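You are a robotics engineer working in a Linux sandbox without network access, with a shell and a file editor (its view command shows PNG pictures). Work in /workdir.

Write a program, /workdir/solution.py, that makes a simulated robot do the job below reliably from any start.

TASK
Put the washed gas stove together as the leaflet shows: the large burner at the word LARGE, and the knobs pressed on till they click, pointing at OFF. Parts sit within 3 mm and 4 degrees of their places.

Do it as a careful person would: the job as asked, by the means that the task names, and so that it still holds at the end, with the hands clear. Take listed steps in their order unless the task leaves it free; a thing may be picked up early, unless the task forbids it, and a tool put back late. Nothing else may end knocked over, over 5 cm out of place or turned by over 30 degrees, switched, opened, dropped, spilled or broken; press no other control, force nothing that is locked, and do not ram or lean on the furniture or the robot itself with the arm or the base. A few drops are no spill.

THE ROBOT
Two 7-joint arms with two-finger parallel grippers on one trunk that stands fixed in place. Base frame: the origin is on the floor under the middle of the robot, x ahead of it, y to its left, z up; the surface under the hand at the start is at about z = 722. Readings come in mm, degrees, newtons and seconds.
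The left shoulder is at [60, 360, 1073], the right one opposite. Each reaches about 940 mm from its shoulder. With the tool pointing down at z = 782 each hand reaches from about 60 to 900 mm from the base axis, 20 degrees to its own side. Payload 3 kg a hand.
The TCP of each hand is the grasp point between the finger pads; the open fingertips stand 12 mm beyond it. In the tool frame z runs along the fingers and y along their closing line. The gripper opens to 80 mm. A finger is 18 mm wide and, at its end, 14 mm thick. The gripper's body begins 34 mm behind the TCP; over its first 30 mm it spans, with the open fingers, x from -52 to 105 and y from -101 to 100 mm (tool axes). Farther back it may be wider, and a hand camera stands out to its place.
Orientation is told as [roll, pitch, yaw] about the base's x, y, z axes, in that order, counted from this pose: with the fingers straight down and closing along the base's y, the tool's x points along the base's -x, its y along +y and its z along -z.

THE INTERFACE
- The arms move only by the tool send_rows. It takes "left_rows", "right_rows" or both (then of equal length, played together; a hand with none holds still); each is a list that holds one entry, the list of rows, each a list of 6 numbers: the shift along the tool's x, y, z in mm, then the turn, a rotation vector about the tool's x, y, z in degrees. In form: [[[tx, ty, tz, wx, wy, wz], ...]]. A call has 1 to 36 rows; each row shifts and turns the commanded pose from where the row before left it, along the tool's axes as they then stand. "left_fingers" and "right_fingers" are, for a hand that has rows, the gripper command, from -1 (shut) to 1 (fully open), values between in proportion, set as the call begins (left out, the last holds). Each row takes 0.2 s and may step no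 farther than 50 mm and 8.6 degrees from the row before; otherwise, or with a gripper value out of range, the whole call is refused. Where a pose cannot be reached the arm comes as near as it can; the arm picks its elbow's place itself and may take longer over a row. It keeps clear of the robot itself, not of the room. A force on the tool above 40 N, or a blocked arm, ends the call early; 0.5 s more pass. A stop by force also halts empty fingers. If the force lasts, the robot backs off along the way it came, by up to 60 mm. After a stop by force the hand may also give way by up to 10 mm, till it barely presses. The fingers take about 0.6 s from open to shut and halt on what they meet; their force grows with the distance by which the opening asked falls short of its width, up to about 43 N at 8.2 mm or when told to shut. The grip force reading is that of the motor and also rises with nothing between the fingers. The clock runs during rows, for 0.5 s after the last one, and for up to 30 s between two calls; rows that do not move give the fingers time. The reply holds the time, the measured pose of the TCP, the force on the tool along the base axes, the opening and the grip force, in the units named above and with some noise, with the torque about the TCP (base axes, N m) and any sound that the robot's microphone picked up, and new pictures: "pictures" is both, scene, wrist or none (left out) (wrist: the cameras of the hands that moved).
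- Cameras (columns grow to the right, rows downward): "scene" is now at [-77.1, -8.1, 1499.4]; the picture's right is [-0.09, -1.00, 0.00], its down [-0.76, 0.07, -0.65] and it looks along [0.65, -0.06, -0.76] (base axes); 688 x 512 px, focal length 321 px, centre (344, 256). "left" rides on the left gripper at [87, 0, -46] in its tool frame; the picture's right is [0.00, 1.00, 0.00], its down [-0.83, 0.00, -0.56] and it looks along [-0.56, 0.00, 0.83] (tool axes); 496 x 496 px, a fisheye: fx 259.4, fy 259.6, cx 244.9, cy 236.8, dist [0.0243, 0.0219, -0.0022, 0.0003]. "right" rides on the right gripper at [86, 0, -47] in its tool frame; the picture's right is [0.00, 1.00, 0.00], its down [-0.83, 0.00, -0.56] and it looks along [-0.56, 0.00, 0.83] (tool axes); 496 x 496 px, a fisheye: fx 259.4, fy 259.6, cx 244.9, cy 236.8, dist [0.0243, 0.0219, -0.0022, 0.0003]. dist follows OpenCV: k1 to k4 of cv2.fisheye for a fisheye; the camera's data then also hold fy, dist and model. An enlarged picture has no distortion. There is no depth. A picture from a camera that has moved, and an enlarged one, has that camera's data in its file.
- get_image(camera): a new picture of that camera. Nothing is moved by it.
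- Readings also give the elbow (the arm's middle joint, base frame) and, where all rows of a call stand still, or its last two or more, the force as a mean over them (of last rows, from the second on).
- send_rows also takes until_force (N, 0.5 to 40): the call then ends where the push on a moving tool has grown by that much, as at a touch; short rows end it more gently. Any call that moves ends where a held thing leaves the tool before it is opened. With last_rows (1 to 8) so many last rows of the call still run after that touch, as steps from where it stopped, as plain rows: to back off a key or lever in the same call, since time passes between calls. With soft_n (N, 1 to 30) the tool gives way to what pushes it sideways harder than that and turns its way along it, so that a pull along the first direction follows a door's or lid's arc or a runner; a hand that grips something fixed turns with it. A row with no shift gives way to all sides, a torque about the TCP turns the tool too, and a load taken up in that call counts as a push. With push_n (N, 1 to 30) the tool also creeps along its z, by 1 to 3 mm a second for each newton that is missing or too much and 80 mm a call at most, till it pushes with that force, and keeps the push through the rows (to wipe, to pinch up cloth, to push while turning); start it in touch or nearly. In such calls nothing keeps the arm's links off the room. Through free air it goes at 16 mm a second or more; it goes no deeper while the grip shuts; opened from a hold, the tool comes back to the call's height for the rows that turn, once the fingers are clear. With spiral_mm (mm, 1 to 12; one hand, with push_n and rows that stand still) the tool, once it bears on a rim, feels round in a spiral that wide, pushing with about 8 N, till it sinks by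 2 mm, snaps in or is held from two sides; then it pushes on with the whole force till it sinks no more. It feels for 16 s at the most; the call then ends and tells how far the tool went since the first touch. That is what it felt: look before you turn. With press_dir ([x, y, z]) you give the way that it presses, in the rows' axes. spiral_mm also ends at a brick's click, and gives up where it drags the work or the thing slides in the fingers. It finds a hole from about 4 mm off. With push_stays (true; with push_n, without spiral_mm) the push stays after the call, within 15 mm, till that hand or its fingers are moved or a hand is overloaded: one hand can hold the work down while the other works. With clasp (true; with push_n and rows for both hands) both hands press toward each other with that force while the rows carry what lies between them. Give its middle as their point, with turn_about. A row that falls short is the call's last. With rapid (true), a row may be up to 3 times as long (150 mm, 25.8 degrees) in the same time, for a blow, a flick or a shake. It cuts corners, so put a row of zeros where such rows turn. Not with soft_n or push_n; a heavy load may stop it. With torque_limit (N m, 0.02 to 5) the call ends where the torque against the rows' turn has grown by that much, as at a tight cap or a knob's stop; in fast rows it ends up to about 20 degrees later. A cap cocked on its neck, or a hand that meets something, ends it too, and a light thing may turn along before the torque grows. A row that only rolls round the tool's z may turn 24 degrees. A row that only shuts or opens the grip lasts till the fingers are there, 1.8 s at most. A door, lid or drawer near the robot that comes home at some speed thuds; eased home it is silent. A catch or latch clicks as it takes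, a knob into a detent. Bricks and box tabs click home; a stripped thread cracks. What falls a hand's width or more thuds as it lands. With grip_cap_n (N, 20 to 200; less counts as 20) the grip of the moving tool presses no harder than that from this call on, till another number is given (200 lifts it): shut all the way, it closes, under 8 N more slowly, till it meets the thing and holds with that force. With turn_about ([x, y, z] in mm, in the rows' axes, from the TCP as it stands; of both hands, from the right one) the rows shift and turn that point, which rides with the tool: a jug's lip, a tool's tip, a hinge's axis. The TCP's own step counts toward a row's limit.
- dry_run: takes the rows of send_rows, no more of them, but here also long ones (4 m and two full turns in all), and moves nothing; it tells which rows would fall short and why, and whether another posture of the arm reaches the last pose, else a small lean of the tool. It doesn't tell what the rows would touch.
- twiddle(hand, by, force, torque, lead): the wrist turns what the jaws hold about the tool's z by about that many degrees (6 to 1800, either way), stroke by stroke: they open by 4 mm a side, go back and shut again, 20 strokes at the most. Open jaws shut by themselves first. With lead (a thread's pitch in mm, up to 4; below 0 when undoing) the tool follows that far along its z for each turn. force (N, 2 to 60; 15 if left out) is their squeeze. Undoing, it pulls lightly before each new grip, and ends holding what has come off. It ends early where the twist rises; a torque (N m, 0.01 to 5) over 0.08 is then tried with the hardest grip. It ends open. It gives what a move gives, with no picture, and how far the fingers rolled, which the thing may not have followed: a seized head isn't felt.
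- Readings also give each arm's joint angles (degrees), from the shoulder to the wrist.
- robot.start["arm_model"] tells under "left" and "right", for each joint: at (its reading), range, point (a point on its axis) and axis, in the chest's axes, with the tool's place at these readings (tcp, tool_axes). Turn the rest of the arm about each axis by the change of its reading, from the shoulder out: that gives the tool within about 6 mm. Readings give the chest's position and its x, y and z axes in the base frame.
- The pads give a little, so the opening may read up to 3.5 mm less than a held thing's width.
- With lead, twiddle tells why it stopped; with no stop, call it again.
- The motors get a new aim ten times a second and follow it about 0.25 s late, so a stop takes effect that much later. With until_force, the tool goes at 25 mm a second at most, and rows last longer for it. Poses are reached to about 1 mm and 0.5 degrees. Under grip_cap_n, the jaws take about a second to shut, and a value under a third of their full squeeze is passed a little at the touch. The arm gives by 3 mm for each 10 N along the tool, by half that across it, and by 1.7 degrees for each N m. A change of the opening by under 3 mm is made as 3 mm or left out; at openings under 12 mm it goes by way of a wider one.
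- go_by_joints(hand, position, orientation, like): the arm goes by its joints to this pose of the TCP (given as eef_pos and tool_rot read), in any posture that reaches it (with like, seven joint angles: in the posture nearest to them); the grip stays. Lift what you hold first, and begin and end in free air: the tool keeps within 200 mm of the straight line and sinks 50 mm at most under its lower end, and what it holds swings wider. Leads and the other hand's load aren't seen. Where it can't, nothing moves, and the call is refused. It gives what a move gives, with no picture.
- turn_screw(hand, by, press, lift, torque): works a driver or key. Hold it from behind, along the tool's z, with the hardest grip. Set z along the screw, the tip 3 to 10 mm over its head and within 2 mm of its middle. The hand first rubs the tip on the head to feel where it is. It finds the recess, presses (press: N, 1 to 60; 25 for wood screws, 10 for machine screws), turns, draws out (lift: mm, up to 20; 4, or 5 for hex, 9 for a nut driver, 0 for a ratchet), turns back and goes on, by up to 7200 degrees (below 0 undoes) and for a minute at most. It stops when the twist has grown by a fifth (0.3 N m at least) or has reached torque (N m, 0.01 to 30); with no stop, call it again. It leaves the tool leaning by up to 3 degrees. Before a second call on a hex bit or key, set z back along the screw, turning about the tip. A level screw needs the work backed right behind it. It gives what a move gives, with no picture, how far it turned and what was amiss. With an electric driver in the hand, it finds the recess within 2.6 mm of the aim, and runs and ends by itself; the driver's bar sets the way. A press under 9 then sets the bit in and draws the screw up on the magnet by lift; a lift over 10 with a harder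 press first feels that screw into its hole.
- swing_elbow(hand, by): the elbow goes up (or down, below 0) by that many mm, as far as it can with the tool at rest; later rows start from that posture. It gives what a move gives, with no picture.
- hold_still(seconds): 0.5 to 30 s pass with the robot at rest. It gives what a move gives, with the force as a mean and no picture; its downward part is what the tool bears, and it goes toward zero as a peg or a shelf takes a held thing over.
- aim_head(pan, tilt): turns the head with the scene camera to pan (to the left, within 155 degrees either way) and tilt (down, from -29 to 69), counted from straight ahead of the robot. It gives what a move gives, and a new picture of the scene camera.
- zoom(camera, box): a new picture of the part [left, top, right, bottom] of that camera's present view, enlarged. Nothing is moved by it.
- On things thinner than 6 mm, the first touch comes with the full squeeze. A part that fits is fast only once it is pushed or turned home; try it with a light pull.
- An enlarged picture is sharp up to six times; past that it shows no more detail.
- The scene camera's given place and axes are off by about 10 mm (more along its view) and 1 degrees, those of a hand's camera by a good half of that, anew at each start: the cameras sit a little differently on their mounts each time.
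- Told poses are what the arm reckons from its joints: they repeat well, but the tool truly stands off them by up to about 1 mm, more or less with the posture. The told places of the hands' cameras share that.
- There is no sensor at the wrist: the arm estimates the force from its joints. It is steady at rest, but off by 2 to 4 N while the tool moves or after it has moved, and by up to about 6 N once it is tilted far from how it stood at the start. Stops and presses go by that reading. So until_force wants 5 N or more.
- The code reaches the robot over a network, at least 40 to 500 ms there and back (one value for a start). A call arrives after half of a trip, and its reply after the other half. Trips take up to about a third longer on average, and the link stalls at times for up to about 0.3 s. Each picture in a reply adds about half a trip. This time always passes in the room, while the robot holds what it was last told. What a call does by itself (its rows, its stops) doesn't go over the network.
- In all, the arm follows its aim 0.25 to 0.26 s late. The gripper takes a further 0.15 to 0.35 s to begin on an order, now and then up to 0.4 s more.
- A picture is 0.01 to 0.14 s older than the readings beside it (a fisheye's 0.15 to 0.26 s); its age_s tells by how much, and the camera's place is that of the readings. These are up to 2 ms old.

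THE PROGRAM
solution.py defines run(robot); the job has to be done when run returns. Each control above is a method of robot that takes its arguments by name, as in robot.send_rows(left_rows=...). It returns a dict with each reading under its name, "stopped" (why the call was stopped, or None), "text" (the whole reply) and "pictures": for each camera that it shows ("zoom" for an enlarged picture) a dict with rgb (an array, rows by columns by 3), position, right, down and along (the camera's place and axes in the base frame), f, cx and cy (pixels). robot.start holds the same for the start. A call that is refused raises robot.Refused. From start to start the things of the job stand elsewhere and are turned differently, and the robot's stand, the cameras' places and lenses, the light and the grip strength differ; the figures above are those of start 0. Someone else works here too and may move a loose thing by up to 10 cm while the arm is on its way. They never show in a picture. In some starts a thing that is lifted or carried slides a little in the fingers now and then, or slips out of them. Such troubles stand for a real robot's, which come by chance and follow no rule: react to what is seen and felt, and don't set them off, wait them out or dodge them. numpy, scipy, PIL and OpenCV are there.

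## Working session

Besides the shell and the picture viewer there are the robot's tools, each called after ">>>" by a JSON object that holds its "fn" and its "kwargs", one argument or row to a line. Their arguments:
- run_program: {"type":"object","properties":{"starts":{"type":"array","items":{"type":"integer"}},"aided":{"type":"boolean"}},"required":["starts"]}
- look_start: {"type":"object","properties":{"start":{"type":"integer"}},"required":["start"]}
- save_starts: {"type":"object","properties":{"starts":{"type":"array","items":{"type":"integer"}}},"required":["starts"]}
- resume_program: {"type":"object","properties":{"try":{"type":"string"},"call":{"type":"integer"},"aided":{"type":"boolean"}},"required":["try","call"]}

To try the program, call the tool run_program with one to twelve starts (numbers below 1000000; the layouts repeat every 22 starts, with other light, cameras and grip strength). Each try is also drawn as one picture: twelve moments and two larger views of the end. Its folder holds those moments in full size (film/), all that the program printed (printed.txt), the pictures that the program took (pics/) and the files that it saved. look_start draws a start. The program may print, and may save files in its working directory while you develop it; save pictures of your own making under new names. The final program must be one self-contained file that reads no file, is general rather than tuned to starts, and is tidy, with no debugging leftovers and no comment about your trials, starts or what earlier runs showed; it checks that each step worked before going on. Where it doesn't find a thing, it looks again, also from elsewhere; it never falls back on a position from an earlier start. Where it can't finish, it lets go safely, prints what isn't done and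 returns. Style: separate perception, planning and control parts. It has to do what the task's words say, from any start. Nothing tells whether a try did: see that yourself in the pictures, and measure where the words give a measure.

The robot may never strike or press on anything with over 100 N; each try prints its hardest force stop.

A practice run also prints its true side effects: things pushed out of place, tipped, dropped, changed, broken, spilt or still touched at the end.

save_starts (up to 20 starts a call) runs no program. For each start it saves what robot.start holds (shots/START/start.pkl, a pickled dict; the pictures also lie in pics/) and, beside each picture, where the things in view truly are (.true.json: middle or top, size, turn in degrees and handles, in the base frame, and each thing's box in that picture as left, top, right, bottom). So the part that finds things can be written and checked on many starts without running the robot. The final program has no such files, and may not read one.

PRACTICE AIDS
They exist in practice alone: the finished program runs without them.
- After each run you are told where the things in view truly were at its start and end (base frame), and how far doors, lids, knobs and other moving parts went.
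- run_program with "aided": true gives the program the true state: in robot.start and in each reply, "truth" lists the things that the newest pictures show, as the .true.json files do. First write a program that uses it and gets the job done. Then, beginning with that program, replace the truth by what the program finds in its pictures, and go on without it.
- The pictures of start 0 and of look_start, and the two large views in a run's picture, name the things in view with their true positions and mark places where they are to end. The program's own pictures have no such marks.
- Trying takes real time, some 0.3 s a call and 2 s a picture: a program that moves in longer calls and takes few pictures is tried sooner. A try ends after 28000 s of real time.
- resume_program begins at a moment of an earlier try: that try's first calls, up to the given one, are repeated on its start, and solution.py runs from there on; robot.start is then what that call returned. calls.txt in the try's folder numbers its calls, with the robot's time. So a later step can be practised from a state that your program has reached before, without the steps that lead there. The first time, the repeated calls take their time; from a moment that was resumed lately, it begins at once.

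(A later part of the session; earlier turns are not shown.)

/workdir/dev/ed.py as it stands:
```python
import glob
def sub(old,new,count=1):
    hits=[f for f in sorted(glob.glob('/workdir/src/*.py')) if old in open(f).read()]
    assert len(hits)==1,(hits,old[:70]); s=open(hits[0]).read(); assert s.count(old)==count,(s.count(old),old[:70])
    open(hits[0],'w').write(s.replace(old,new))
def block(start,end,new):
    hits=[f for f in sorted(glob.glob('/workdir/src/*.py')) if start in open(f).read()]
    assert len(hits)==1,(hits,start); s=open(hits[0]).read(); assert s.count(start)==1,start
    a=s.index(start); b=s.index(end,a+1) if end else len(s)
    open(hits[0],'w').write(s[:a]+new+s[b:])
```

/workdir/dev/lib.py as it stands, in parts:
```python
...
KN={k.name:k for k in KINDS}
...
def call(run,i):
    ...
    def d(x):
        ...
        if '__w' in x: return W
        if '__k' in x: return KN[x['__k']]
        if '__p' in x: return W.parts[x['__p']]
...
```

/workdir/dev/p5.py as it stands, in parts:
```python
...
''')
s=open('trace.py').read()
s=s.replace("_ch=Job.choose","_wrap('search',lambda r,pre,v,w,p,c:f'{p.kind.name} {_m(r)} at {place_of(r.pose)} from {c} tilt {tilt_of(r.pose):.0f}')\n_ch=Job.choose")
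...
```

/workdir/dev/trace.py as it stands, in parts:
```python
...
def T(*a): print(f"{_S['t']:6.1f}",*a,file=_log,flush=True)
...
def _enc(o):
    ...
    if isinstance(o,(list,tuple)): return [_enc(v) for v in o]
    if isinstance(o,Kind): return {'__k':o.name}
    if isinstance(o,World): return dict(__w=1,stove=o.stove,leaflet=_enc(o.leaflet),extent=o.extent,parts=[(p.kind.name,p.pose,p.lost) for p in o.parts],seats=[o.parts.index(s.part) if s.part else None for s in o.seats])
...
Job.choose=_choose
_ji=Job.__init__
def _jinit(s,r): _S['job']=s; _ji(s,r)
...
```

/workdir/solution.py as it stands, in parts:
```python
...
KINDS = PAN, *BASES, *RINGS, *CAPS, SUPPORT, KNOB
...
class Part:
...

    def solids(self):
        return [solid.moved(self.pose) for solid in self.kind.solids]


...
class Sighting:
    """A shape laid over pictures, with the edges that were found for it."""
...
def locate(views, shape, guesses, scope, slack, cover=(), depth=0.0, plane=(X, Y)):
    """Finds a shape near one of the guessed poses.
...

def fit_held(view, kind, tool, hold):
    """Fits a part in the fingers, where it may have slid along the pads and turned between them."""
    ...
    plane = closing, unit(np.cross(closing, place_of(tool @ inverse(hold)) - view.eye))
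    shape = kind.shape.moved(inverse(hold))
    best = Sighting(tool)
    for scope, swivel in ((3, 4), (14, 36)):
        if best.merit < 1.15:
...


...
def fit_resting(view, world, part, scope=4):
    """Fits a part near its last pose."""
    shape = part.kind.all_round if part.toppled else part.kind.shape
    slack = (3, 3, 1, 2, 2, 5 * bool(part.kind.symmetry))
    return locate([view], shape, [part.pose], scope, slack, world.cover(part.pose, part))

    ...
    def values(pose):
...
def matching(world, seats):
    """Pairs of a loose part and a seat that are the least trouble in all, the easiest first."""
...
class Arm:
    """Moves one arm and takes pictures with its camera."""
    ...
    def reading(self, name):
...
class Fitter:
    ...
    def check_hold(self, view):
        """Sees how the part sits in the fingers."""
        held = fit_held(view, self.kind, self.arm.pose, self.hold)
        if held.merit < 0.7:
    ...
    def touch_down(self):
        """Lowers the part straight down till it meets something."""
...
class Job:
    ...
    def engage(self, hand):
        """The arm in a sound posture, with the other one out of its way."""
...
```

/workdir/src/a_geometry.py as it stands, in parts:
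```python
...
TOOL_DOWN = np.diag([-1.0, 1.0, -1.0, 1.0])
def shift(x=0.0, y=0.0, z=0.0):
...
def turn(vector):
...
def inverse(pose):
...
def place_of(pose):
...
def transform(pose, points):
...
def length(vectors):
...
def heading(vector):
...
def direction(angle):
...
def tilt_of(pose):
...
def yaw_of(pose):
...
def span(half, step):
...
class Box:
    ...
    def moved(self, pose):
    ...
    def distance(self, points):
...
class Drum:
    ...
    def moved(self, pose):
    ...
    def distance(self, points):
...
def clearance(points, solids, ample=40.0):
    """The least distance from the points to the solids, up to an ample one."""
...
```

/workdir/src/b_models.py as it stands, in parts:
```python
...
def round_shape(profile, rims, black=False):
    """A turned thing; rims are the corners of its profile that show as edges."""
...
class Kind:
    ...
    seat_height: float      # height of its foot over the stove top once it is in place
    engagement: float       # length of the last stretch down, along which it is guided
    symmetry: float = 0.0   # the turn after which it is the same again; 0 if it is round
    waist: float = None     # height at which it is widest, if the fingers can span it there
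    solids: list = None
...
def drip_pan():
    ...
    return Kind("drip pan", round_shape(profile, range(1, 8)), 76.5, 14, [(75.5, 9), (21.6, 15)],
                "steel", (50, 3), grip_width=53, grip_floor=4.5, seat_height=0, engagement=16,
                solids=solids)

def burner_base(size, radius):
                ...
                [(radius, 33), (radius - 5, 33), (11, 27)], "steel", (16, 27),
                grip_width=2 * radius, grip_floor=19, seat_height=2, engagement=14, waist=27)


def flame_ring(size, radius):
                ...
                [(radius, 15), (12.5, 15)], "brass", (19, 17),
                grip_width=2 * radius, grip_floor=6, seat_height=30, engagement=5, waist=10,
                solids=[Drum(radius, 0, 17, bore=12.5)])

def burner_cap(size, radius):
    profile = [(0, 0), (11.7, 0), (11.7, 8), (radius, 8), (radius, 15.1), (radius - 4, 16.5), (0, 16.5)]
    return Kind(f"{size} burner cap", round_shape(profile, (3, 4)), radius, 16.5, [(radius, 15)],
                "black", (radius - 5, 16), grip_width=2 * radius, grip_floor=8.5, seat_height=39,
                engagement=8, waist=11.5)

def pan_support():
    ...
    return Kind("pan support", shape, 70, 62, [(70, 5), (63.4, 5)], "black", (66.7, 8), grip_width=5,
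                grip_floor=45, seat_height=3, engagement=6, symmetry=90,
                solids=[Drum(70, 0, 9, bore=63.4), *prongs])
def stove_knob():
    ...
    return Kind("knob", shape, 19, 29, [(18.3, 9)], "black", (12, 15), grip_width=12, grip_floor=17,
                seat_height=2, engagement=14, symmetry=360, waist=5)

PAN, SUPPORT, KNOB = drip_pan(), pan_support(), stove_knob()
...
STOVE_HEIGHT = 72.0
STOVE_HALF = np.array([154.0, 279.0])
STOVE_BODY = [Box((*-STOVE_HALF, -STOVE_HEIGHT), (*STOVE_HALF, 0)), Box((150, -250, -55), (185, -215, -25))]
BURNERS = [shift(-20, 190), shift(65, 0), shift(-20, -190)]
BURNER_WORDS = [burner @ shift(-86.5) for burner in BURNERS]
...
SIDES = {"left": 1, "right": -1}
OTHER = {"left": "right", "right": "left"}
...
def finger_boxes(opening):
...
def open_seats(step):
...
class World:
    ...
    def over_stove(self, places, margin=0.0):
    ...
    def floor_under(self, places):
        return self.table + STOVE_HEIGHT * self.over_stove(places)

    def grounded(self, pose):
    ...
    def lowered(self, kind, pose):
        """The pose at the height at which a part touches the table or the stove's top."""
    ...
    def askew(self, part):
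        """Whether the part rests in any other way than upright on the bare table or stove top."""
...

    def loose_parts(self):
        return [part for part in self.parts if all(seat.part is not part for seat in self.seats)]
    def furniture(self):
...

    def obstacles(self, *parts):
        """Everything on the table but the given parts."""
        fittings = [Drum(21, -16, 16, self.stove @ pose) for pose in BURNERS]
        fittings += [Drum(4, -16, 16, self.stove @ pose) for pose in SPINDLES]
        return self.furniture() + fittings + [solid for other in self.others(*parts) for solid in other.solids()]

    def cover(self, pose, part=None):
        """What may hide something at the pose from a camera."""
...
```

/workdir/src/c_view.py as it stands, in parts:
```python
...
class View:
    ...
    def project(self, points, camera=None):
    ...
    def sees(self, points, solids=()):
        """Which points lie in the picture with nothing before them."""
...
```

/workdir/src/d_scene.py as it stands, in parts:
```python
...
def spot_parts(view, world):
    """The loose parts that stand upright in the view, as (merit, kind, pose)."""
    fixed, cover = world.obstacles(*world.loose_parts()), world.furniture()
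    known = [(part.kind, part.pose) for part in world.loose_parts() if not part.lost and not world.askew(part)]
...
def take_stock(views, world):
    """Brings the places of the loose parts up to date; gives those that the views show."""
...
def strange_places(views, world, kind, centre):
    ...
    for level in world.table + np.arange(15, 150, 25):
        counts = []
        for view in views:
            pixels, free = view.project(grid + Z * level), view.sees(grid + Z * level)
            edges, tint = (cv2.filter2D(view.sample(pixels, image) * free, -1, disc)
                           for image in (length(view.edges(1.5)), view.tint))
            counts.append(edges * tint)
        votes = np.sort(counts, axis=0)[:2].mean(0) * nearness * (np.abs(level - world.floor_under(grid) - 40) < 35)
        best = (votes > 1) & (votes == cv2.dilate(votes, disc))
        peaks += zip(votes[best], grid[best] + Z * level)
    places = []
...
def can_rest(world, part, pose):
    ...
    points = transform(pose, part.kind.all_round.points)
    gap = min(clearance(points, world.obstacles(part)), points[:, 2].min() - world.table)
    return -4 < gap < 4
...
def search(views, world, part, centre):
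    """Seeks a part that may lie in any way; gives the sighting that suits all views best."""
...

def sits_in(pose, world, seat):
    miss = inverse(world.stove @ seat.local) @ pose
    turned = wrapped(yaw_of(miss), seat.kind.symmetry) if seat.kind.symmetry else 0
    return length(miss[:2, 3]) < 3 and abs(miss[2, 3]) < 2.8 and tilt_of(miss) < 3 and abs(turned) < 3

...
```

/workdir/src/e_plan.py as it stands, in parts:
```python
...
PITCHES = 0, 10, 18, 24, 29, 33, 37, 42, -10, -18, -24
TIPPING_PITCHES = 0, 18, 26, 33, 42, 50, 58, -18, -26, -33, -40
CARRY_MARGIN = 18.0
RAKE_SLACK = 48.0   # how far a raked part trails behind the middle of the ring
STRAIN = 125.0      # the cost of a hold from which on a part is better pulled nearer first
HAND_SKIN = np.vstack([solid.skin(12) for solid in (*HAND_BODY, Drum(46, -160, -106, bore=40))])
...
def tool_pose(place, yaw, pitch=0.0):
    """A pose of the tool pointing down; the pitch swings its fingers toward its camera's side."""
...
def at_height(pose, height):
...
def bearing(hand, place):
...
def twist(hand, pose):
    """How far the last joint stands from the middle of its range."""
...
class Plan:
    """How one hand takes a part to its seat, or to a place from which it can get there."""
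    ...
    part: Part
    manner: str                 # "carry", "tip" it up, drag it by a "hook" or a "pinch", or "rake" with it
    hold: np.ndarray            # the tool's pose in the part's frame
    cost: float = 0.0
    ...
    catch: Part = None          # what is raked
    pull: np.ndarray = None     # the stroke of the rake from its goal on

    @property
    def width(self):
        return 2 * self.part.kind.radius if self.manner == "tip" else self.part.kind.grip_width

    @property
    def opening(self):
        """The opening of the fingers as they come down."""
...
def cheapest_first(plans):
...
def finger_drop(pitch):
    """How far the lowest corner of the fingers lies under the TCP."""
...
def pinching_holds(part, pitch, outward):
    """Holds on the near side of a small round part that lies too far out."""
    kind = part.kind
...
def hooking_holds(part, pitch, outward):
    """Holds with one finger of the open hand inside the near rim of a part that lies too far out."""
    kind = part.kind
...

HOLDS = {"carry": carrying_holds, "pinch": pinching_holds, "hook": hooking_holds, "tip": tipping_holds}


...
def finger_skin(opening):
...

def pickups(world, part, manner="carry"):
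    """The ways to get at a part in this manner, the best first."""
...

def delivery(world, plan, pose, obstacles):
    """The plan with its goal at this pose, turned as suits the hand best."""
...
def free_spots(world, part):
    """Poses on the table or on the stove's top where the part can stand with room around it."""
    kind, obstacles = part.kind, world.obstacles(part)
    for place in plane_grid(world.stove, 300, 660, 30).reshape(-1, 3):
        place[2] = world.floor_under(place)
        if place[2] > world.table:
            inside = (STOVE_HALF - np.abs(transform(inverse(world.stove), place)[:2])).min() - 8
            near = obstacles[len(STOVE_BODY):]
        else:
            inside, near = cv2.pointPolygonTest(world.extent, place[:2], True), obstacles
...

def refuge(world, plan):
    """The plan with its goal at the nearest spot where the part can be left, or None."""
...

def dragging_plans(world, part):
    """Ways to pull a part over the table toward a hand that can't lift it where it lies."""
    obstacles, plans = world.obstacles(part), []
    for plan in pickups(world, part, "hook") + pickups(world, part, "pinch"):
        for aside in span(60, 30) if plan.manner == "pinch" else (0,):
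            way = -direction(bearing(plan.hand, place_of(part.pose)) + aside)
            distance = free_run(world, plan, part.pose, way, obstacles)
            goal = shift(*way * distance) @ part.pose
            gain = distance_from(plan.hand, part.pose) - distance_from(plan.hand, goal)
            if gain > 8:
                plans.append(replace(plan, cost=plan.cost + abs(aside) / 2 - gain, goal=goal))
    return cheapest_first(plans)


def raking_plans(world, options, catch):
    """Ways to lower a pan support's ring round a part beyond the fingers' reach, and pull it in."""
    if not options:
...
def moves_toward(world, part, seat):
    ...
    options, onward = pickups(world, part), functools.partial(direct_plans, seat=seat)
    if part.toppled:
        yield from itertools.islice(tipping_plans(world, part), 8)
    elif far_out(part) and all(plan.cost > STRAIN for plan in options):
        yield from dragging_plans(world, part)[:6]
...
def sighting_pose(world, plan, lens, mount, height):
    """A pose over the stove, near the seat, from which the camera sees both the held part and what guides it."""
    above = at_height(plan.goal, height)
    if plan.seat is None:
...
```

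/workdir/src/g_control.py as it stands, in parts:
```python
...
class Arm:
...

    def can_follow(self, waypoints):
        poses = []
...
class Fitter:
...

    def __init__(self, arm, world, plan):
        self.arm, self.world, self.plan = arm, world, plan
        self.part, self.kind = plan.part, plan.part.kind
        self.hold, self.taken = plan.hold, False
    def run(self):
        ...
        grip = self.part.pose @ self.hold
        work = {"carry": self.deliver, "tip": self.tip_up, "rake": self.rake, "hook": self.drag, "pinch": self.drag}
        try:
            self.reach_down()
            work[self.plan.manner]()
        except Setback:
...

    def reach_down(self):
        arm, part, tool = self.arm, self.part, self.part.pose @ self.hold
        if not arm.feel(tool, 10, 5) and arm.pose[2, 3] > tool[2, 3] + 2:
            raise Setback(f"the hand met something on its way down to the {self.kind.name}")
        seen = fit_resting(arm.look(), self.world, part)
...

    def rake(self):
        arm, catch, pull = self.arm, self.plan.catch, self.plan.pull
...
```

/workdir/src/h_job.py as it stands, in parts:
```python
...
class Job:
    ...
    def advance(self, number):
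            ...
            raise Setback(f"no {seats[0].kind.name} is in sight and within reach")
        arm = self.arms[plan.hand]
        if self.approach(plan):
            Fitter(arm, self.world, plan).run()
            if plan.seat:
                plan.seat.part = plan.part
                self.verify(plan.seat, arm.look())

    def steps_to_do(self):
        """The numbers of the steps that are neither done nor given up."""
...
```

```bash
cd /workdir && cp -r src dev/src_023 && cd dev && cat > t.py <<'E'
from ed import *
# ---- models
sub('''    engagement: float       # length of the last stretch down, along which it is guided
''','''    engagement: float       # length of the last stretch down, along which it is guided
    back_grip: tuple        # width, height of the fingertips and offset from the middle of a grip from underneath
''')
sub('''engagement=16,
                solids=solids)''','''engagement=16,
                back_grip=(56.5, 10, 48), solids=solids)''')
sub('''grip_floor=19, seat_height=2, engagement=14, waist=27)''','''grip_floor=19, seat_height=2, engagement=14,
                back_grip=(2 * radius, 31.5, 0), waist=27)''')
sub('''seat_height=30, engagement=5, waist=10,
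                solids=''','''seat_height=30, engagement=5,
                back_grip=(2 * radius, 15.5, 0), waist=10, solids=''')
sub('''round_shape(profile, (3, 4)), radius, 16.5, [(radius, 15)],''','''round_shape(profile, (3, 4), black=True), radius, 16.5, [(radius, 15)],''')
sub('''engagement=8, waist=11.5)''','''engagement=8, back_grip=(2 * radius, 15, 0), waist=11.5)''')
sub('''seat_height=3, engagement=6, symmetry=90,''','''seat_height=3, engagement=6, back_grip=(7.5, 14, 66.5), symmetry=90,''')
sub('''engagement=14, symmetry=360, waist=5)''','''engagement=14, back_grip=(38, 12, 0), symmetry=360, waist=5)''')
sub('''STOVE_BODY = [Box((*-STOVE_HALF, -STOVE_HEIGHT), (*STOVE_HALF, 0)), Box((150, -250, -55), (185, -215, -25))]
''','''STOVE_BODY = [Box((*-STOVE_HALF, -50), (*STOVE_HALF, 0)), Box((150, -250, -55), (185, -215, -25))]
UNDER_STOVE = Box((*-STOVE_HALF, -STOVE_HEIGHT), (*STOVE_HALF, -50))
''')
sub('''        return self.table + STOVE_HEIGHT * self.over_stove(places)
''','''        return self.table + STOVE_HEIGHT * (self.over_stove(places) & (places[..., 2] > self.table + 30))
''')
sub('''    def loose_parts(self):''','''    def tucked(self, part):
        """Whether the part reaches under the stove's edge."""
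        skin = transform(inverse(self.stove) @ part.pose, part.kind.skin)
        return not self.askew(part) and UNDER_STOVE.distance(skin).min() < 2

    def loose_parts(self):''')
sub('''    def obstacles(self, *parts):
        """Everything on the table but the given parts."""''','''    def solids(self, *parts):
        """Everything on the table but the given parts."""''')
sub('''    def cover(self, pose, part=None):''','''    def obstacles(self, *parts):
        """What a hand that comes from above has to keep clear of, the given parts aside."""
        return self.solids(*parts) + [UNDER_STOVE.moved(self.stove)]

    def cover(self, pose, part=None):''')
# ---- perception
sub("fixed, cover = world.obstacles(*world.loose_parts()), world.furniture()","fixed, cover = world.solids(*world.loose_parts()), world.furniture()")
sub("gap = min(clearance(points, world.obstacles(part)),","gap = min(clearance(points, world.solids(part)),")
sub('''        counts = []
        for view in views:
            pixels, free = view.project(grid + Z * level), view.sees(grid + Z * level)
''','''        counts, plane = [], grid + Z * level
        for view in views:
            pixels, free = view.project(plane), view.sees(plane)
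''')
sub("(np.abs(level - world.floor_under(grid) - 40) < 35)","(np.abs(level - world.floor_under(plane) - 40) < 35)")
sub("peaks += zip(votes[best], grid[best] + Z * level)","peaks += zip(votes[best], plane[best])")
sub('''def sits_in(pose, world, seat):
''','''def sits_in(pose, world, seat):
    """A seat centres its part, so one that lies level and at the right height there is in place."""
''')
sub("return length(miss[:2, 3]) < 3 and abs(miss[2, 3]) < 2.8 and tilt_of(miss) < 3 and","return length(miss[:2, 3]) < 4.5 and abs(miss[2, 3]) < 2.8 and tilt_of(miss) < 3 and")
# ---- planning
sub('''CARRY_MARGIN = 18.0
''','''CARRY_MARGIN = 18.0
MEETING_HEIGHT = 190.0  # over the stove's top
''')
sub('''    manner: str                 # "carry", "tip" it up, drag it by a "hook" or a "pinch", or "rake" with it
''','''    manner: str                 # "carry" it, "tip" it up, "pass" it on, drag it by "hook" or "pinch", "rake" with it
''')
sub('''    pull: np.ndarray = None     # the stroke of the rake from its goal on

    @property
    def width(self):
        return 2 * self.part.kind.radius if self.manner == "tip" else self.part.kind.grip_width
''','''    pull: np.ndarray = None     # the stroke of the rake from its goal on
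    sequel: "Plan" = None       # how the other hand takes the part over

    @property
    def width(self):
        kind = self.part.kind
        return {"tip": 2 * kind.radius, "pass": kind.back_grip[0]}.get(self.manner, kind.grip_width)
''')
sub('"""Holds on the near side of a small round part that lies too far out."""','"""Holds on the side of a small round part by which it is pulled."""')
sub('"""Holds with one finger of the open hand inside the near rim of a part that lies too far out."""','"""Holds with one finger of the open hand inside the rim by which a part is pulled."""')
sub('''HOLDS = {"carry": carrying_holds, "pinch": pinching_holds, "hook": hooking_holds, "tip": tipping_holds}
''','''def passing_holds(part, pitch, outward):
    """Holds on a part that lies on its back."""
    _, floor, offset = part.kind.back_grip
    return [turn(180 * X) @ tool_pose(Z * (finger_drop(pitch) - floor), yaw, pitch) @ shift(y=aside)
            for yaw in outward + np.arange(0, 360, 15) for aside in {-offset, offset}]


HOLDS = {"carry": carrying_holds, "pinch": pinching_holds, "hook": hooking_holds, "tip": tipping_holds,
         "pass": passing_holds}
''')
block('def pickups(','def delivery(','''def pulling_way(world, hand, part):
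    """The direction that leads a part out from under the stove, or else toward the hand's shoulder."""
    if not world.tucked(part):
        return -direction(bearing(hand, place_of(part.pose)))
    place = (inverse(world.stove) @ part.pose)[:2, 3]
    axis = np.argmax(np.abs(place) - STOVE_HALF)
    return np.sign(place[axis]) * world.stove[:3, axis]


def pickups(world, part, manner="carry"):
    """The ways to get at a part in this manner, the best first."""
    obstacles, own, plans = world.obstacles(part), part.solids(), []
    if manner == "carry" and world.tucked(part):
        return []
    if manner == "hook":
        obstacles, own = obstacles + own, []
    for hand in SIDES:
        outward = heading(-pulling_way(world, hand, part)) - yaw_of(part.pose)
        for pitch in PITCHES:
            holds = HOLDS[manner](part, pitch, outward)
            options = [Plan(hand, part, manner, hold, distrust(part, hold)) for hold in holds]
            for plan in options:
                plan.cost += awkwardness(world, hand, part.pose @ plan.hold, plan.opening, obstacles, own)
            plans += cheapest_first(options)[:None if part.kind.symmetry or part.toppled else 2]
    return cheapest_first(plans)


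''')
sub('''def refuge(world, plan):''','''def passing_plans(world, part):
    """Ways to hold a part that lies on its back out to the other hand, which takes it the right way up."""
    def strain(hand, tool):
        return abs(twist(hand, tool)) + 2 * tilt_of(tool @ TOOL_DOWN)

    for plan in pickups(world, part, "pass"):
        meeting = shift(world.stove[0, 3], 0, world.stove[2, 3] + MEETING_HEIGHT) @ turn(90 * SIDES[plan.hand] * X)
        goal = min((meeting @ turn(Z * yaw) for yaw in range(0, 360, 15)),
                   key=lambda pose: strain(plan.hand, pose @ plan.hold))
        fingers = [box.moved(plan.hold) for box in finger_boxes(plan.width)]
        sequels = [Plan(OTHER[plan.hand], part, "carry", hold) for hold in carrying_holds(part, 0, 0)]
        for sequel in sequels:
            room = clearance(transform(sequel.hold, finger_skin(sequel.width)), fingers, 15)
            sequel.cost = strain(sequel.hand, goal @ sequel.hold) - 20 * room
        yield replace(plan, goal=goal, sequel=cheapest_first(sequels)[0])


def refuge(world, plan):''')
block('def dragging_plans(','def raking_plans(','''def dragging_plans(world, part):
    """Ways to pull a part over the table if it can't be lifted where it lies."""
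    obstacles, plans = world.obstacles(part), []
    enough = part.kind.radius + 30 if world.tucked(part) else np.inf
    for plan in pickups(world, part, "hook") + pickups(world, part, "pinch"):
        straight = pulling_way(world, plan.hand, part)
        for aside in span(60, 30) if plan.manner == "pinch" else (0,):
            way = transform(turn(Z * aside), straight)
            pull = way * min(free_run(world, plan, part.pose, way, obstacles), enough)
            if pull @ straight > 8:
                cost = plan.cost + abs(aside) / 2 - pull @ straight
                plans.append(replace(plan, cost=cost, goal=shift(*pull) @ part.pose))
    return cheapest_first(plans)


''')
sub('''    if part.toppled:
        yield from itertools.islice(tipping_plans(world, part), 8)
    elif far_out(part) and all(''','''    if tilt_of(part.pose) > 100:
        yield from itertools.islice(passing_plans(world, part), 8)
    if part.toppled:
        yield from itertools.islice(tipping_plans(world, part), 8)
    elif world.tucked(part) or far_out(part) and all(''')
sub("above = at_height(plan.goal, height)","above = at_height(plan.goal, max(height, plan.goal[2, 3]))")
sub("            near = obstacles[len(STOVE_BODY):]","            near = world.solids(part)[len(STOVE_BODY):]")
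sub('''    kind, obstacles = part.kind, world.obstacles(part)
    for place in plane_grid''','''    kind, obstacles, on_top = part.kind, world.obstacles(part), world.solids(part)[len(STOVE_BODY):]
    for place in plane_grid''')
sub('''            inside = (STOVE_HALF - np.abs(transform(inverse(world.stove), place)[:2])).min() - 8
            near = world.solids(part)[len(STOVE_BODY):]
''','''            inside, near = (STOVE_HALF - np.abs(transform(inverse(world.stove), place)[:2])).min() - 8, on_top
''')
# ---- control
sub('''    def can_follow(self, waypoints):''','''    def withdraw(self):
        """Lets go, backs off along the fingers and goes to rest."""
        self.set_fingers(self.opening + 18)
        self.move(self.pose @ shift(z=-HOVER), self.rest)

    def can_follow(self, waypoints):''')
sub('''    def __init__(self, arm, world, plan):
        self.arm, self.world, self.plan = arm, world, plan
''','''    def __init__(self, arms, world, plan):
        self.arms, self.arm, self.world, self.plan = arms, arms[plan.hand], world, plan
''')
sub('''        work = {"carry": self.deliver, "tip": self.tip_up, "rake": self.rake, "hook": self.drag, "pinch": self.drag}
''','''        work = {"carry": self.deliver, "tip": self.tip_up, "pass": self.pass_on, "rake": self.rake,
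                "hook": self.drag, "pinch": self.drag}
''')
sub("            self.reach_down()\n","            self.reach()\n")
sub('''    def reach_down(self):''','''    def reach(self):''')
sub('''        if not arm.feel(tool, 10, 5) and arm.pose[2, 3] > tool[2, 3] + 2:
            raise Setback(f"the hand met something on its way down to the''','''        if not arm.feel(tool, 10, 5) and (inverse(arm.pose) @ tool)[2, 3] > 2:
            raise Setback(f"the hand met something on its way to the''')
sub('''    def rake(self):''','''    def pass_on(self):
        """Holds the part out to the other hand, and goes on with that one."""
        self.take()
        self.carry()
        self.check_hold(self.arm.look())
        taker = Fitter(self.arms, self.world, self.plan.sequel)
        spare = taker.arm
        try:
            taker.arm.move(self.part.pose @ taker.hold @ shift(z=-HOVER), opening=taker.plan.opening)
            taker.reach()
            taker.take()
            spare, self.arm, self.plan, self.hold = self.arm, taker.arm, taker.plan, taker.hold
        finally:
            spare.withdraw()
        self.put_aside()

    def rake(self):''')
sub("Fitter(arm, self.world, plan).run()","Fitter(self.arms, self.world, plan).run()")
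sub('''        arm = self.arms[plan.hand]
        if self.approach(plan):''','''        if self.approach(plan):''')
sub("self.verify(plan.seat, arm.look())\n\n    def steps_to_do","self.verify(plan.seat, self.arms[plan.hand].look())\n\n    def steps_to_do")
E
python t.py && cat > t.py <<'E'
from lib import *
for i in (9,12):
    V,W,p,c=call('023_start12',i); t=time.time()
    s=search(V,W,p,c); print(s.merit,place_of(s.pose),tilt_of(s.pose),time.time()-t)
V,W=call('023_start12',10); S=take_stock(V,W); print([(q.kind.name,place_of(q.pose)) for q in S if q.kind is PAN])
p=[q for q in S if q.kind is PAN and W.tucked(q)][0]
seat=open_seats(W.steps[0])[0]
for pl in itertools.islice(moves_toward(W,p,seat),4): print(pl.hand,pl.manner,pl.cost,place_of(pl.goal),place_of(p.pose@pl.hold),tilt_of(pl.hold@TOOL_DOWN))
for q in W.loose_parts():
    if q.lost or W.tucked(q): continue
    old=q.pose; q.pose=W.lowered(q.kind,old@turn(179*X)); t=time.time()
    pl=next(passing_plans(W,q),None)
    if pl: print(q.kind.name,place_of(old),pl.hand,round(pl.cost),[ (round(twist(h.hand,pl.goal@h.hold)),round(tilt_of(pl.goal@h.hold@TOOL_DOWN))) for h in (pl,pl.sequel)],round(pl.sequel.cost),round(time.time()-t,1))
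    else: print(q.kind.name,place_of(old),None)
    q.pose=old
E
python t.py
```

```text
1.3058100329753226 [407.06 236.   728.07] 5.3318147119265075e-06 5.000372648239136
1.2537078119437717 [407.25 236.1  728.12] 3.078324659199975e-06 11.487006902694702
[('drip pan', array([836.13, 363.8 , 728.54])), ('drip pan', array([407.07, 236.42, 728.54]))]
left hook -88.39654709119132 [392.5  341.91 728.54] [430.51 297.67 745.04] 1.2074182697257333e-06
left hook -56.0610411198745 [392.5  341.91 728.54] [430.51 297.67 746.42] 10.000000000000085
left hook -55.99710852911291 [392.5  341.91 728.54] [445.49 301.79 746.42] 10.000000000000085
left hook -30.6492185650759 [392.5  341.91 728.54] [430.51 297.67 747.23] 18.000000000000046
drip pan [836.13 363.8  728.54] left 3 [(-2, 90), (-83, 90)] -37 0.5
large burner base [703.65 232.13 728.54] left 14 [(0, 90), (-52, 90)] -68 0.4
small burner base [732.76 -20.79 728.54] right 16 [(1, 90), (67, 90)] -53 0.5
small burner base [728.13 110.76 728.54] left 17 [(5, 90), (68, 90)] -52 0.4
large flame ring [ 739.89 -155.93  728.54] right 17 [(7, 90), (53, 90)] -67 0.4
small flame ring [ 774.86 -266.4   728.54] right 17 [(-2, 90), (-67, 90)] -53 0.3
large burner cap [328.81 523.48 728.54] left 2 [(-4, 90), (67, 90)] -53 0.3
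small burner cap [358.03 439.21 728.54] left 12 [(-6, 80), (-83, 90)] -37 0.3
small burner cap [478.11 520.75 728.54] left 2 [(1, 90), (82, 90)] -38 0.3
pan support [ 837.   -446.71  728.54] right 2 [(-6, 90), (-10, 90)] -110 0.5
pan support [ 422.17 -449.61  728.54] right 2 [(6, 90), (-25, 90)] -95 0.7
pan support [ 657.24 -479.55  728.54] right 2 [(-1, 90), (-10, 90)] -110 0.8
knob [ 667.62 -688.45  728.54] right 2 [(7, 90), (-38, 90)] 118 0.3
knob [ 729.81 -617.4   728.54] right 3 [(2, 90), (-68, 90)] 119 0.3
knob [ 527.87 -668.53  728.54] right 1 [(5, 90), (-8, 90)] 88 0.3
```

```bash
cd /workdir/dev && cat > t.py <<'E'
from ed import *
sub('''    def solids(self):
        return [solid.moved(self.pose) for solid in self.kind.solids]
''','''    @property
    def shape(self):
        return self.kind.all_round if self.toppled else self.kind.shape

    def solids(self):
        return [solid.moved(self.pose) for solid in self.kind.solids]
''')
sub('''    shape = part.kind.all_round if part.toppled else part.kind.shape
''','')
sub("locate([view], shape, [part.pose], scope, slack,","locate([view], part.shape, [part.pose], scope, slack,")
sub("def fit_held(view, kind, tool, hold):","def fit_held(view, shape, tool, hold):")
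sub('''    shape = kind.shape.moved(inverse(hold))
    best = Sighting(tool)
''','''    shape, best = shape.moved(inverse(hold)), Sighting(tool)
''')
sub("fit_held(view, self.kind, self.arm.pose, self.hold)","fit_held(view, self.part.shape, self.arm.pose, self.hold)")
s=open('trace.py').read()
s=s.replace("    if isinstance(o,Kind): return","    if isinstance(o,Shape): return next({'__h':(k.name,a)} for k in KINDS for a in('shape','all_round') if getattr(k,a) is o)\n    if isinstance(o,Kind): return")
s=s.replace("_ji=Job.__init__","""_wd=Arm.withdraw
def _withdraw(s):
    for a in _S['job'].arms.values(): T('MEET',a.hand,a.reading('eef_pos'),a.opening,a.reading('wrist_force'),np.round(a.reading('joint angles')))
    _wd(s)
Arm.withdraw=_withdraw
_ji=Job.__init__""")
open('trace.py','w').write(s)
s=open('lib.py').read()
s=s.replace("        if '__k' in x:","        if '__h' in x: return getattr(KN[x['__h'][0]],x['__h'][1])\n        if '__k' in x:")
open('lib.py','w').write(s)
E
python t.py
cat > flips.py <<'E'


_adv=Job.advance; _flipped=set()
def _advance(s,number):
    if number in _flipped: return _adv(s,number)
    W=s.world; part,_=matching(W,open_seats(s.steps[number]))[0]; plan=pickups(W,part)[0]
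    s.engage(plan.hand)
    if not s.approach(plan): return _adv(s,number)
    _flipped.add(number); T('PLAN FLIP',part.kind.name,plan.hand)
    strain=lambda hand,tool: abs(twist(hand, tool)) + 2 * tilt_of(tool @ TOOL_DOWN)
    meeting = shift(W.stove[0, 3], 0, W.stove[2, 3] + MEETING_HEIGHT) @ turn(-90 * SIDES[plan.hand] * X)
    plan.goal = min((meeting @ turn(Z * yaw) for yaw in range(0, 360, 15)), key=lambda pose: strain(plan.hand, pose @ plan.hold))
    fingers = [box.moved(plan.hold) for box in finger_boxes(plan.width)]
    seq = [Plan(OTHER[plan.hand], part, "pass", hold) for hold in passing_holds(part, 0, 0)]
    for q in seq: q.cost = strain(q.hand, plan.goal @ q.hold) - 20 * clearance(transform(q.hold, finger_skin(q.width)), fingers, 15)
    plan.sequel=cheapest_first(seq)[0]
    f=Fitter(s.arms,W,plan); f.deliver=f.pass_on
    def aside():
        if f.plan.manner!='pass': return Fitter.put_aside(f)
        M=shift(z=part.kind.height)@turn(180*X); part.pose=f.arm.pose@inverse(f.hold)
        p=refuge(W,replace(f.plan,hold=M@f.hold)); f.plan=replace(p,hold=f.hold,goal=p.goal@M); f.carry(); f.touch_down(); part.lost=True
    f.put_aside=aside; f.run()
Job.advance=_advance
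E
cd .. && cat src/*.py dev/trace.py dev/flips.py > solution.py && python -c "import ast;ast.parse(open('solution.py').read())"
```

```text
(no output)
```

>>> {"fn": "run_program", "kwargs": {
  "starts": [12,16,18],
  "aided": true
}}

```text
start 12: the program ran to its end; ended at 2270 s after 950 calls; force stops 0; side effects: none; picture: runs/024_start12/film.png
truly, at the start (base frame, mm): drip pan middle [330.0, 298.0, 736.0], turned -71.0 degrees; large burner base middle [704.0, 233.0, 745.0], turned 33.0 degrees; large flame ring middle [739.0, -156.0, 737.0], turned -78.0 degrees; large burner cap middle [328.0, 524.0, 737.0], turned -135.0 degrees; pan support middle [422.0, -449.0, 760.0], turned -80.0 degrees; drip pan middle [534.0, 340.0, 736.0], turned -94.0 degrees; small burner base middle [728.0, 112.0, 745.0], turned -117.0 degrees; small flame ring middle [774.0, -267.0, 737.0], turned -97.0 degrees; small burner cap middle [358.0, 439.0, 737.0], turned -94.0 degrees; pan support middle [657.0, -479.0, 760.0], turned -91.0 degrees; drip pan middle [836.0, 364.0, 736.0], turned -170.0 degrees; small burner base middle [733.0, -20.0, 745.0], turned -70.0 degrees; small flame ring middle [921.0, -288.0, 737.0], turned 167.0 degrees; small burner cap middle [478.0, 521.0, 737.0], turned -14.0 degrees; pan support middle [837.0, -446.0, 760.0], turned 105.0 degrees; stove knob middle [528.0, -668.0, 743.0], turned -78.0 degrees
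truly, at the end (base frame, mm): drip pan middle [452.0, 118.0, 808.0], turned -108.0 degrees; large burner base middle [452.0, 118.0, 819.0], turned 16.0 degrees; large flame ring middle [451.0, 118.0, 839.0], turned -141.0 degrees; large burner cap middle [451.0, 119.0, 848.0], turned 157.0 degrees; pan support middle [502.0, -257.0, 835.0], turned -82.0 degrees; drip pan middle [562.0, -58.0, 808.0], turned -132.0 degrees; small burner base middle [562.0, -60.0, 819.0], turned -65.0 degrees; small flame ring middle [503.0, -257.0, 839.0], turned 155.0 degrees; small burner cap middle [562.0, -59.0, 848.0], turned -146.0 degrees; pan support middle [563.0, -59.0, 835.0], turned -82.0 degrees; drip pan middle [503.0, -258.0, 808.0], turned 144.0 degrees; small burner base middle [503.0, -258.0, 819.0], turned -141.0 degrees; small flame ring middle [562.0, -59.0, 839.0], turned 138.0 degrees; small burner cap middle [504.0, -257.0, 848.0], turned -81.0 degrees; pan support middle [453.0, 118.0, 835.0], turned -172.0 degrees; stove knob middle [387.0, -83.0, 817.0], turned -82.0 degrees
Setback: the right arm fell short of its aim.
Setback: the right arm fell short of its aim.
Setback: the left arm was stopped (stopped in row 16 (left hand): the held thing left the tool; the commanded pose is now the measured one).
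Setback: the right arm fell short of its aim.
Setback: the left arm fell short of its aim.
Setback: the left arm fell short of its aim.
Setback: the left arm was stopped (stopped in row 5 (left hand): the held thing left the tool; the commanded pose is now the measured one).
Setback: the left arm fell short of its aim.
Setback: the right arm was stopped (stopped in row 5 (right hand): the held thing left the tool; the commanded pose is now the measured one).
Setback: the right arm fell short of its aim.
Setback: the right arm fell short of its aim.
Setback: the left arm was stopped (stopped in row 4 (left hand): the held thing left the tool; the commanded pose is now the measured one).
Setback: the left arm fell short of its aim.
The stove is put together.

start 16: the program crashed; ended at 569 s after 239 calls; force stops 0; side effects: none; picture: runs/024_start16/film.png
truly, at the start (base frame, mm): drip pan middle [292.0, 498.0, 718.0], turned 6.0 degrees; large burner base middle [722.0, 366.0, 728.0], turned -24.0 degrees; large flame ring middle [762.0, -22.0, 720.0], turned -49.0 degrees; large burner cap middle [326.0, 641.0, 720.0], turned 73.0 degrees; pan support middle [446.0, -353.0, 742.0], turned -165.0 degrees; drip pan middle [500.0, 455.0, 718.0], turned -83.0 degrees; small burner base middle [729.0, 190.0, 728.0], turned 74.0 degrees; small flame ring middle [777.0, -344.0, 720.0], turned -168.0 degrees; small burner cap middle [583.0, 646.0, 720.0], turned -46.0 degrees; pan support middle [644.0, -344.0, 742.0], turned -65.0 degrees; drip pan middle [775.0, 591.0, 718.0], turned -155.0 degrees; small burner base middle [773.0, -132.0, 728.0], turned -84.0 degrees; small flame ring middle [843.0, -219.0, 720.0], turned -178.0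 degrees; small burner cap middle [455.0, 590.0, 720.0], turned 55.0 degrees; pan support middle [914.0, -400.0, 742.0], turned -1.0 degrees; stove knob middle [417.0, -496.0, 726.0], turned 67.0 degrees
truly, at the end (base frame, mm): drip pan middle [292.0, 498.0, 718.0], turned 6.0 degrees; large burner base middle [722.0, 366.0, 728.0], turned -24.0 degrees; large flame ring middle [762.0, -22.0, 720.0], turned -49.0 degrees; large burner cap middle [326.0, 641.0, 720.0], turned 73.0 degrees; pan support middle [446.0, -353.0, 742.0], turned -165.0 degrees; drip pan middle [500.0, 455.0, 718.0], turned -83.0 degrees; small burner base middle [729.0, 190.0, 728.0], turned 74.0 degrees; small flame ring middle [777.0, -344.0, 720.0], turned -168.0 degrees; small burner cap middle [583.0, 646.0, 720.0], turned -46.0 degrees; pan support middle [644.0, -344.0, 742.0], turned -65.0 degrees; drip pan middle [466.0, 437.0, 731.0], turned -169.0 degrees; small burner base middle [773.0, -132.0, 728.0], turned -84.0 degrees; small flame ring middle [843.0, -219.0, 720.0], turned -178.0 degrees; small burner cap middle [455.0, 590.0, 720.0], turned 55.0 degrees; pan support middle [914.0, -400.0, 742.0], turned -1.0 degrees; stove knob middle [417.0, -496.0, 726.0], turned 67.0 degrees
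Setback: the right arm fell short of its aim.
Traceback (most recent call last):
  File "solution.py", line 2279, in run
    try: _run(_R(robot))
         ~~~~^^^^^^^^^^^
  File "solution.py", line 2213, in run
    Job(robot).run()
    ~~~~~~~~~~~~~~^^
  File "solution.py", line 2205, in run
    if not self.attempt(self.advance, numbers[0]) or not self.steps_to_do():
           ~~~~~~~~~~~~^^^^^^^^^^^^^^^^^^^^^^^^^^
  File "solution.py", line 2187, in attempt
    action(*arguments)
    ~~~~~~^^^^^^^^^^^^
  File "solution.py", line 2287, in _advance
    if number in _flipped: return _adv(s,number)
                                  ~~~~^^^^^^^^^^
  File "solution.py", line 2167, in advance
    self.seek(part)
    ~~~~~~~~~^^^^^^
  File "solution.py", line 2107, in seek
    self.attempt(self.examine, part, place)
    ~~~~~~~~~~~~^^^^^^^^^^^^^^^^^^^^^^^^^^^
  File "solution.py", line 2187, in attempt
    action(*arguments)
    ~~~~~~^^^^^^^^^^^^
  File "solution.py", line 2088, in examine
    seen = search(self.circle_round(place), world, part, place)
  File "solution.py", line 2254, in g
    pre=[p.pose for p in _S['job'].world.parts]; r=f(*a); T(f'#{i}',name,show(r,pre,*a)); return r
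                                                                         ~~~~^^^^^^^^^^
  File "solution.py", line 2261, in <lambda>
    _wrap('search',lambda r,pre,v,w,p,c:f'{p.kind.name} {_m(r)} at {place_of(r.pose)} from {c} tilt {tilt_of(r.pose):.0f}')
                                                                    ~~~~~~~~^^^^^^^^
  File "solution.py", line 47, in place_of
    return pose[:3, 3].copy()
           ~~~~^^^^^^^
TypeError: 'NoneType' object is not subscriptable

start 18: the program ran to its end; ended at 1754 s after 797 calls; force stops 3, the hardest at 62 N; side effects: none; picture: runs/024_start18/film.png
truly, at the start (base frame, mm): drip pan middle [351.0, 407.0, 728.0], turned -97.0 degrees; large burner base middle [744.0, 245.0, 737.0], turned -91.0 degrees; large flame ring middle [730.0, -84.0, 729.0], turned -97.0 degrees; large burner cap middle [321.0, 550.0, 729.0], turned 115.0 degrees; pan support middle [366.0, -446.0, 752.0], turned 173.0 degrees; drip pan middle [588.0, 374.0, 728.0], turned -98.0 degrees; small burner base middle [697.0, 109.0, 737.0], turned -154.0 degrees; small flame ring middle [733.0, -178.0, 729.0], turned -87.0 degrees; small burner cap middle [419.0, 547.0, 729.0], turned -159.0 degrees; pan support middle [575.0, -414.0, 752.0], turned -91.0 degrees; drip pan middle [801.0, 408.0, 728.0], turned 44.0 degrees; small burner base middle [737.0, 18.0, 737.0], turned -79.0 degrees; small flame ring middle [744.0, -272.0, 729.0], turned -95.0 degrees; small burner cap middle [473.0, 627.0, 729.0], turned -48.0 degrees; pan support middle [809.0, -485.0, 752.0], turned 152.0 degrees; stove knob middle [318.0, -623.0, 735.0], turned -71.0 degrees
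truly, at the end (base frame, mm): drip pan middle [528.0, -17.0, 800.0], turned -141.0 degrees; large burner base middle [440.0, 172.0, 812.0], turned 9.0 degrees; large flame ring middle [441.0, 173.0, 831.0], turned -37.0 degrees; large burner cap middle [441.0, 173.0, 840.0], turned 56.0 degrees; pan support middle [527.0, -17.0, 827.0], turned -179.0 degrees; drip pan middle [441.0, 173.0, 800.0], turned -127.0 degrees; small burner base middle [529.0, -17.0, 812.0], turned -93.0 degrees; small flame ring middle [529.0, -17.0, 831.0], turned -39.0 degrees; small burner cap middle [446.0, -210.0, 840.0], turned 125.0 degrees; pan support middle [441.0, 173.0, 827.0], turned 1.0 degrees; drip pan middle [446.0, -209.0, 800.0], turned 23.0 degrees; small burner base middle [446.0, -209.0, 812.0], turned -157.0 degrees; small flame ring middle [446.0, -210.0, 831.0], turned -133.0 degrees; small burner cap middle [529.0, -16.0, 840.0], turned -121.0 degrees; pan support middle [445.0, -210.0, 827.0], turned 175.0 degrees; stove knob middle [478.0, -17.0, 814.0], turned -25.0 degrees
Setback: the hand met something on its way to the drip pan.
Setback: the right arm fell short of its aim.
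Setback: the left arm fell short of its aim.
Setback: the left arm fell short of its aim.
Setback: the right arm was stopped (stopped in row 4 (right hand): the held thing left the tool; the commanded pose is now the measured one).
Setback: the right arm was stopped (stopped in row 4 (right hand): the held thing left the tool; the commanded pose is now the measured one).
Setback: the right arm fell short of its aim.
Setback: the right arm was stopped (stopped in row 24 (right hand): the force on the tool passed its limit at 62 N (the readings are from after the stop); the commanded pose is now the measured one).
Setback: the right arm was stopped (stopped in row 4 (right hand): the force on the tool passed its limit at 47 N (the readings are from after the stop); the commanded pose is now the measured one).
Setback: the left arm fell short of its aim.
Setback: the left arm fell short of its aim.
Setback: the left arm fell short of its aim.
Setback: the left arm fell short of its aim.
Setback: no knob is in sight and within reach.
Setback: no knob is in sight and within reach.
Not done: the knob at the middle spindle.
```

```bash
cd /workdir && cat > dev/sh.sh <<'E'
awk -v a=$2 -v b=$3 '$1>=a && $1<=b' /workdir/runs/$1/trace.txt | sed 's/the force on the tool changed by as much as was asked.*/FORCE/; s/; the commanded.*//; s/  */ /g' | cut -c1-${4:-200}
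E
sh dev/sh.sh 024_start12 150 330 300; grep -h -B3 MEET runs/024_start18/trace.txt | sed 's/  */ /g' | cut -c1-300 | head -40
```

```text
 151.0 #1 take_stock 3 seen; lost [] moved []
 154.7 PLAN FLIP drip pan left
 158.3 #2 fit_resting drip pan 0.85+0.76 [-0.1 0.1 -0. ][-0. -0.1 -0. ]
 167.9 #3 fit_held 0.74+0.59 [-0. -0. -0.5][ 0.1 -0.2 0. ]
 172.7 >> right hand out of reach, approached as far as the arm can: row 10 (row 10: joint 2, 4 at its end (1 is at the shoulder); short by 25.0 mm and 5.0 degrees)
 173.8 >> right hand out of reach, approached as far as the arm can: row 1 (row 1: joint 2, 4 at its end (1 is at the shoulder); short by 9.0 mm and 2.0 degrees)
 173.8 SETBACK the right arm fell short of its aim
 173.8 MEET left [497.4 16.2 991.4] 53.4 [ 1. -0.3 -2. ] [ 22. 14. -4. 136. 107. 81. -139.]
 173.8 MEET right [ 351.7 -516.7 1032.2] 73.9 [-2. -0.6 2.2] [ -90. -97. 58. 174. 90. 89. -143.]
 195.2 >> stopped in row 7 (left hand): FORCE
 195.2 at [504.4, 327.1, 744.8] [0.2, 0.3, -47.5] F [-0.1, -0.8, -0.1] o 53.4 [ 5. 27. -1. 144. 0. 9. -43.]
 210.0 #4 search drip pan 0.67+0.66 at [504.6 327.2 728.3] from [504. 327.3 728.9] tilt 0
 210.0 PLAN left drip pan [504.6 327.2 728.9] pitch 0 cost 11 middle burner
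 222.9 #5 take_stock 3 seen; lost [] moved []
 230.5 #6 fit_resting drip pan 0.86+0.71 [ 0.1 0.2 -0.3][-0. -0.1 -0. ]
 237.6 #7 fit_held 0.83+0.67 [-0.1 -0.1 -0. ][-0. -0. -0.]
 237.6 #8 fit_guide 0.65+0.64 [-0.1 -0.2 -0.1]
 248.5 #9 fit_resting drip pan 0.72+0.62 [ 0.3 0.6 -0.1][-0.2 0.1 -0. ]
 261.7 UNWIND right 57.2 0.6 None
 261.7 PLAN right drip pan [329.9 298.5 728.9] pitch 0 cost 13 left burner
 273.1 >> right hand out of reach, approached as far as the arm can: row 7 (row 7: the arm would meet the other arm; short by 8.0 mm and 1.0 degrees)
 274.9 #10 take_stock 3 seen; lost [] moved []
 282.1 #11 fit_resting drip pan 0.86+0.61 [-0.5 -0.2 0.2][0.1 0.1 0. ]
 288.6 #12 fit_held 0.88+0.64 [-0.1 -0.2 -0. ][ 0.1 -0.2 0. ]
 288.6 #13 fit_guide 0.85+0.74 [ 0.1 0.5 -0. ]
 299.7 #14 fit_resting drip pan 0.73+0.54 [ 0.6 -0.1 -0. ][-0.1 -0.1 -0. ]
 308.6 UNWIND right 122.5 2.5 None
 317.2 PLAN left drip pan [837.1 363.9 728.9] pitch 0 cost 16 right burner
 325.7 #15 take_stock 3 seen; lost [] moved []
 295.7 #19 fit_resting large burner base 0.90+0.62 [-0.1 0.2 -0.5][ 0.1 -0. -0. ]
 305.7 #20 fit_held 0.89+0.58 [ 0. -0.1 0.7][-0.1 0.3 0. ]
 314.8 #21 fit_resting large burner base 0.60+0.33 [0.2 0.9 1.4][-0.1 -0.8 -0. ]
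 317.0 MEET left [462.9 31.3 982.8] 67.5 [-0.2 1.2 -2.1] [ 3. 11. 16. 143. 105. 80. -150.]
 317.0 MEET right [463.3 19.1 982.9] 67.4 [ 5.2 -0.8 1.2] [ 44. 14. -19. 140. 115. 82. -93.]
--
 413.5 #23 fit_resting large burner base 0.61+0.26 [ 0. 0.3 -0.6][-0.2 -1.1 -0. ]
 422.3 #24 fit_held 0.64+0.30 [-0.3 0.2 0.6][ 0.9 1. -0. ]
 432.2 #25 fit_resting large burner base 0.89+0.60 [-0.6 -0.4 -0.6][-0.5 0.3 0. ]
 434.4 MEET left [463.5 -19. 983.3] 67.4 [-0.1 1.5 -2.7] [ 124. -96. -98. 146. 11. -1. -112.]
 434.4 MEET right [463.2 -30.1 982.6] 67.4 [4.2 0.2 0.6] [ 122. -49. -101. 142. 86. 41. -100.]
--
 677.7 >> left hand out of reach, approached as far as the arm can: row 10 (row 10: joint 4 at its end (1 is at the shoulder); short by 9.0 mm and 2.0 degrees)
 678.5 >> left hand out of reach, approached as far as the arm can: row 1 (row 1: joint 4 at its end (1 is at the shoulder); short by 9.0 mm and 2.0 degrees)
 678.5 SETBACK the left arm fell short of its aim
 678.5 MEET left [ 365.5 492.5 1040.4] 72.3 [-0.5 0. -0.2] [ -86. -89. 53. 174. 90. 88. -141.]
 678.5 MEET right [464. -18. 983.8] 52.6 [ 3.8 0.2 -1.3] [ -61. 83. 86. 145. 52. 10. -134.]
--
 995.4 >> right hand out of reach, approached as far as the arm can: row 11 (row 11: joint 4 at its end (1 is at the shoulder); short by 39.0 mm and 8.0 degrees)
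 996.2 >> right hand out of reach, approached as far as the arm can: row 1 (row 1: joint 4 at its end (1 is at the shoulder); short by 9.0 mm and 2.0 degrees)
 996.2 SETBACK the right arm fell short of its aim
 996.2 MEET left [463.1 20.1 982.2] 58.3 [ 0.8 1.8 -1.5] [ -45. 28. 67. 141. 97. 60. -153.]
 996.2 MEET right [ 368.5 -486.4 1040. ] 77.9 [ 1.7 0. -1.8] [ -85. -89. 53. 174. 90. 87. -142.]
--
1418.2 #128 fit_resting knob 0.92+0.72 [-0.1 0.3 -0.2][-0.1 0.2 -1. ]
1426.0 #129 fit_held 0.87+0.69 [ 0.3 0.4 -0. ][-0. 0. -0.]
1435.0 #130 fit_resting knob 0.72+0.51 [0.4 2. 0. ][ 0.3 -0.6 8.4]
1437.2 MEET left [462.8 -0.6 983.8] 37.3 [ 1. 1.2 -1. ] [-16. 15. 39. 140. 106. 72. -67.]
1437.2 MEET right [462.6 -29.1 983.8] 11.4 [3.3 0.9 0.5] [ 6. 11. 13. 143. 106. 80. -155.]
--
1520.1 >> stopped in row 21 (right hand): the force on the tool passed its limit at 51 N (the readings are from after the stop); the commanded pose is now the measured one
1520.1 at [454.5, -115.5, 965.7] [99.3, -15.1, -2.1] F [3.2, 0.6, 0.0] o 29.4 [-38. 22. 42. 145. 90. 84. -87.]
1520.1 SETBACK the right arm was stopped (stopped in row 21 (right hand): the force on the tool passed its limit at 51 N (the readings are from after the stop); the commanded pose is now the measured one)
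1520.1 MEET left [462.4 2.9 982.5] 37.6 [ 0.3 0.2 -1.1] [ 10. 5. 18. 140. 101. 59. -143.]
1520.1 MEET right [ 454.5 -115.5 965.7] 29.4 [3.2 0.6 0. ] [-38. 22. 42. 145. 90. 84. -87.]
```

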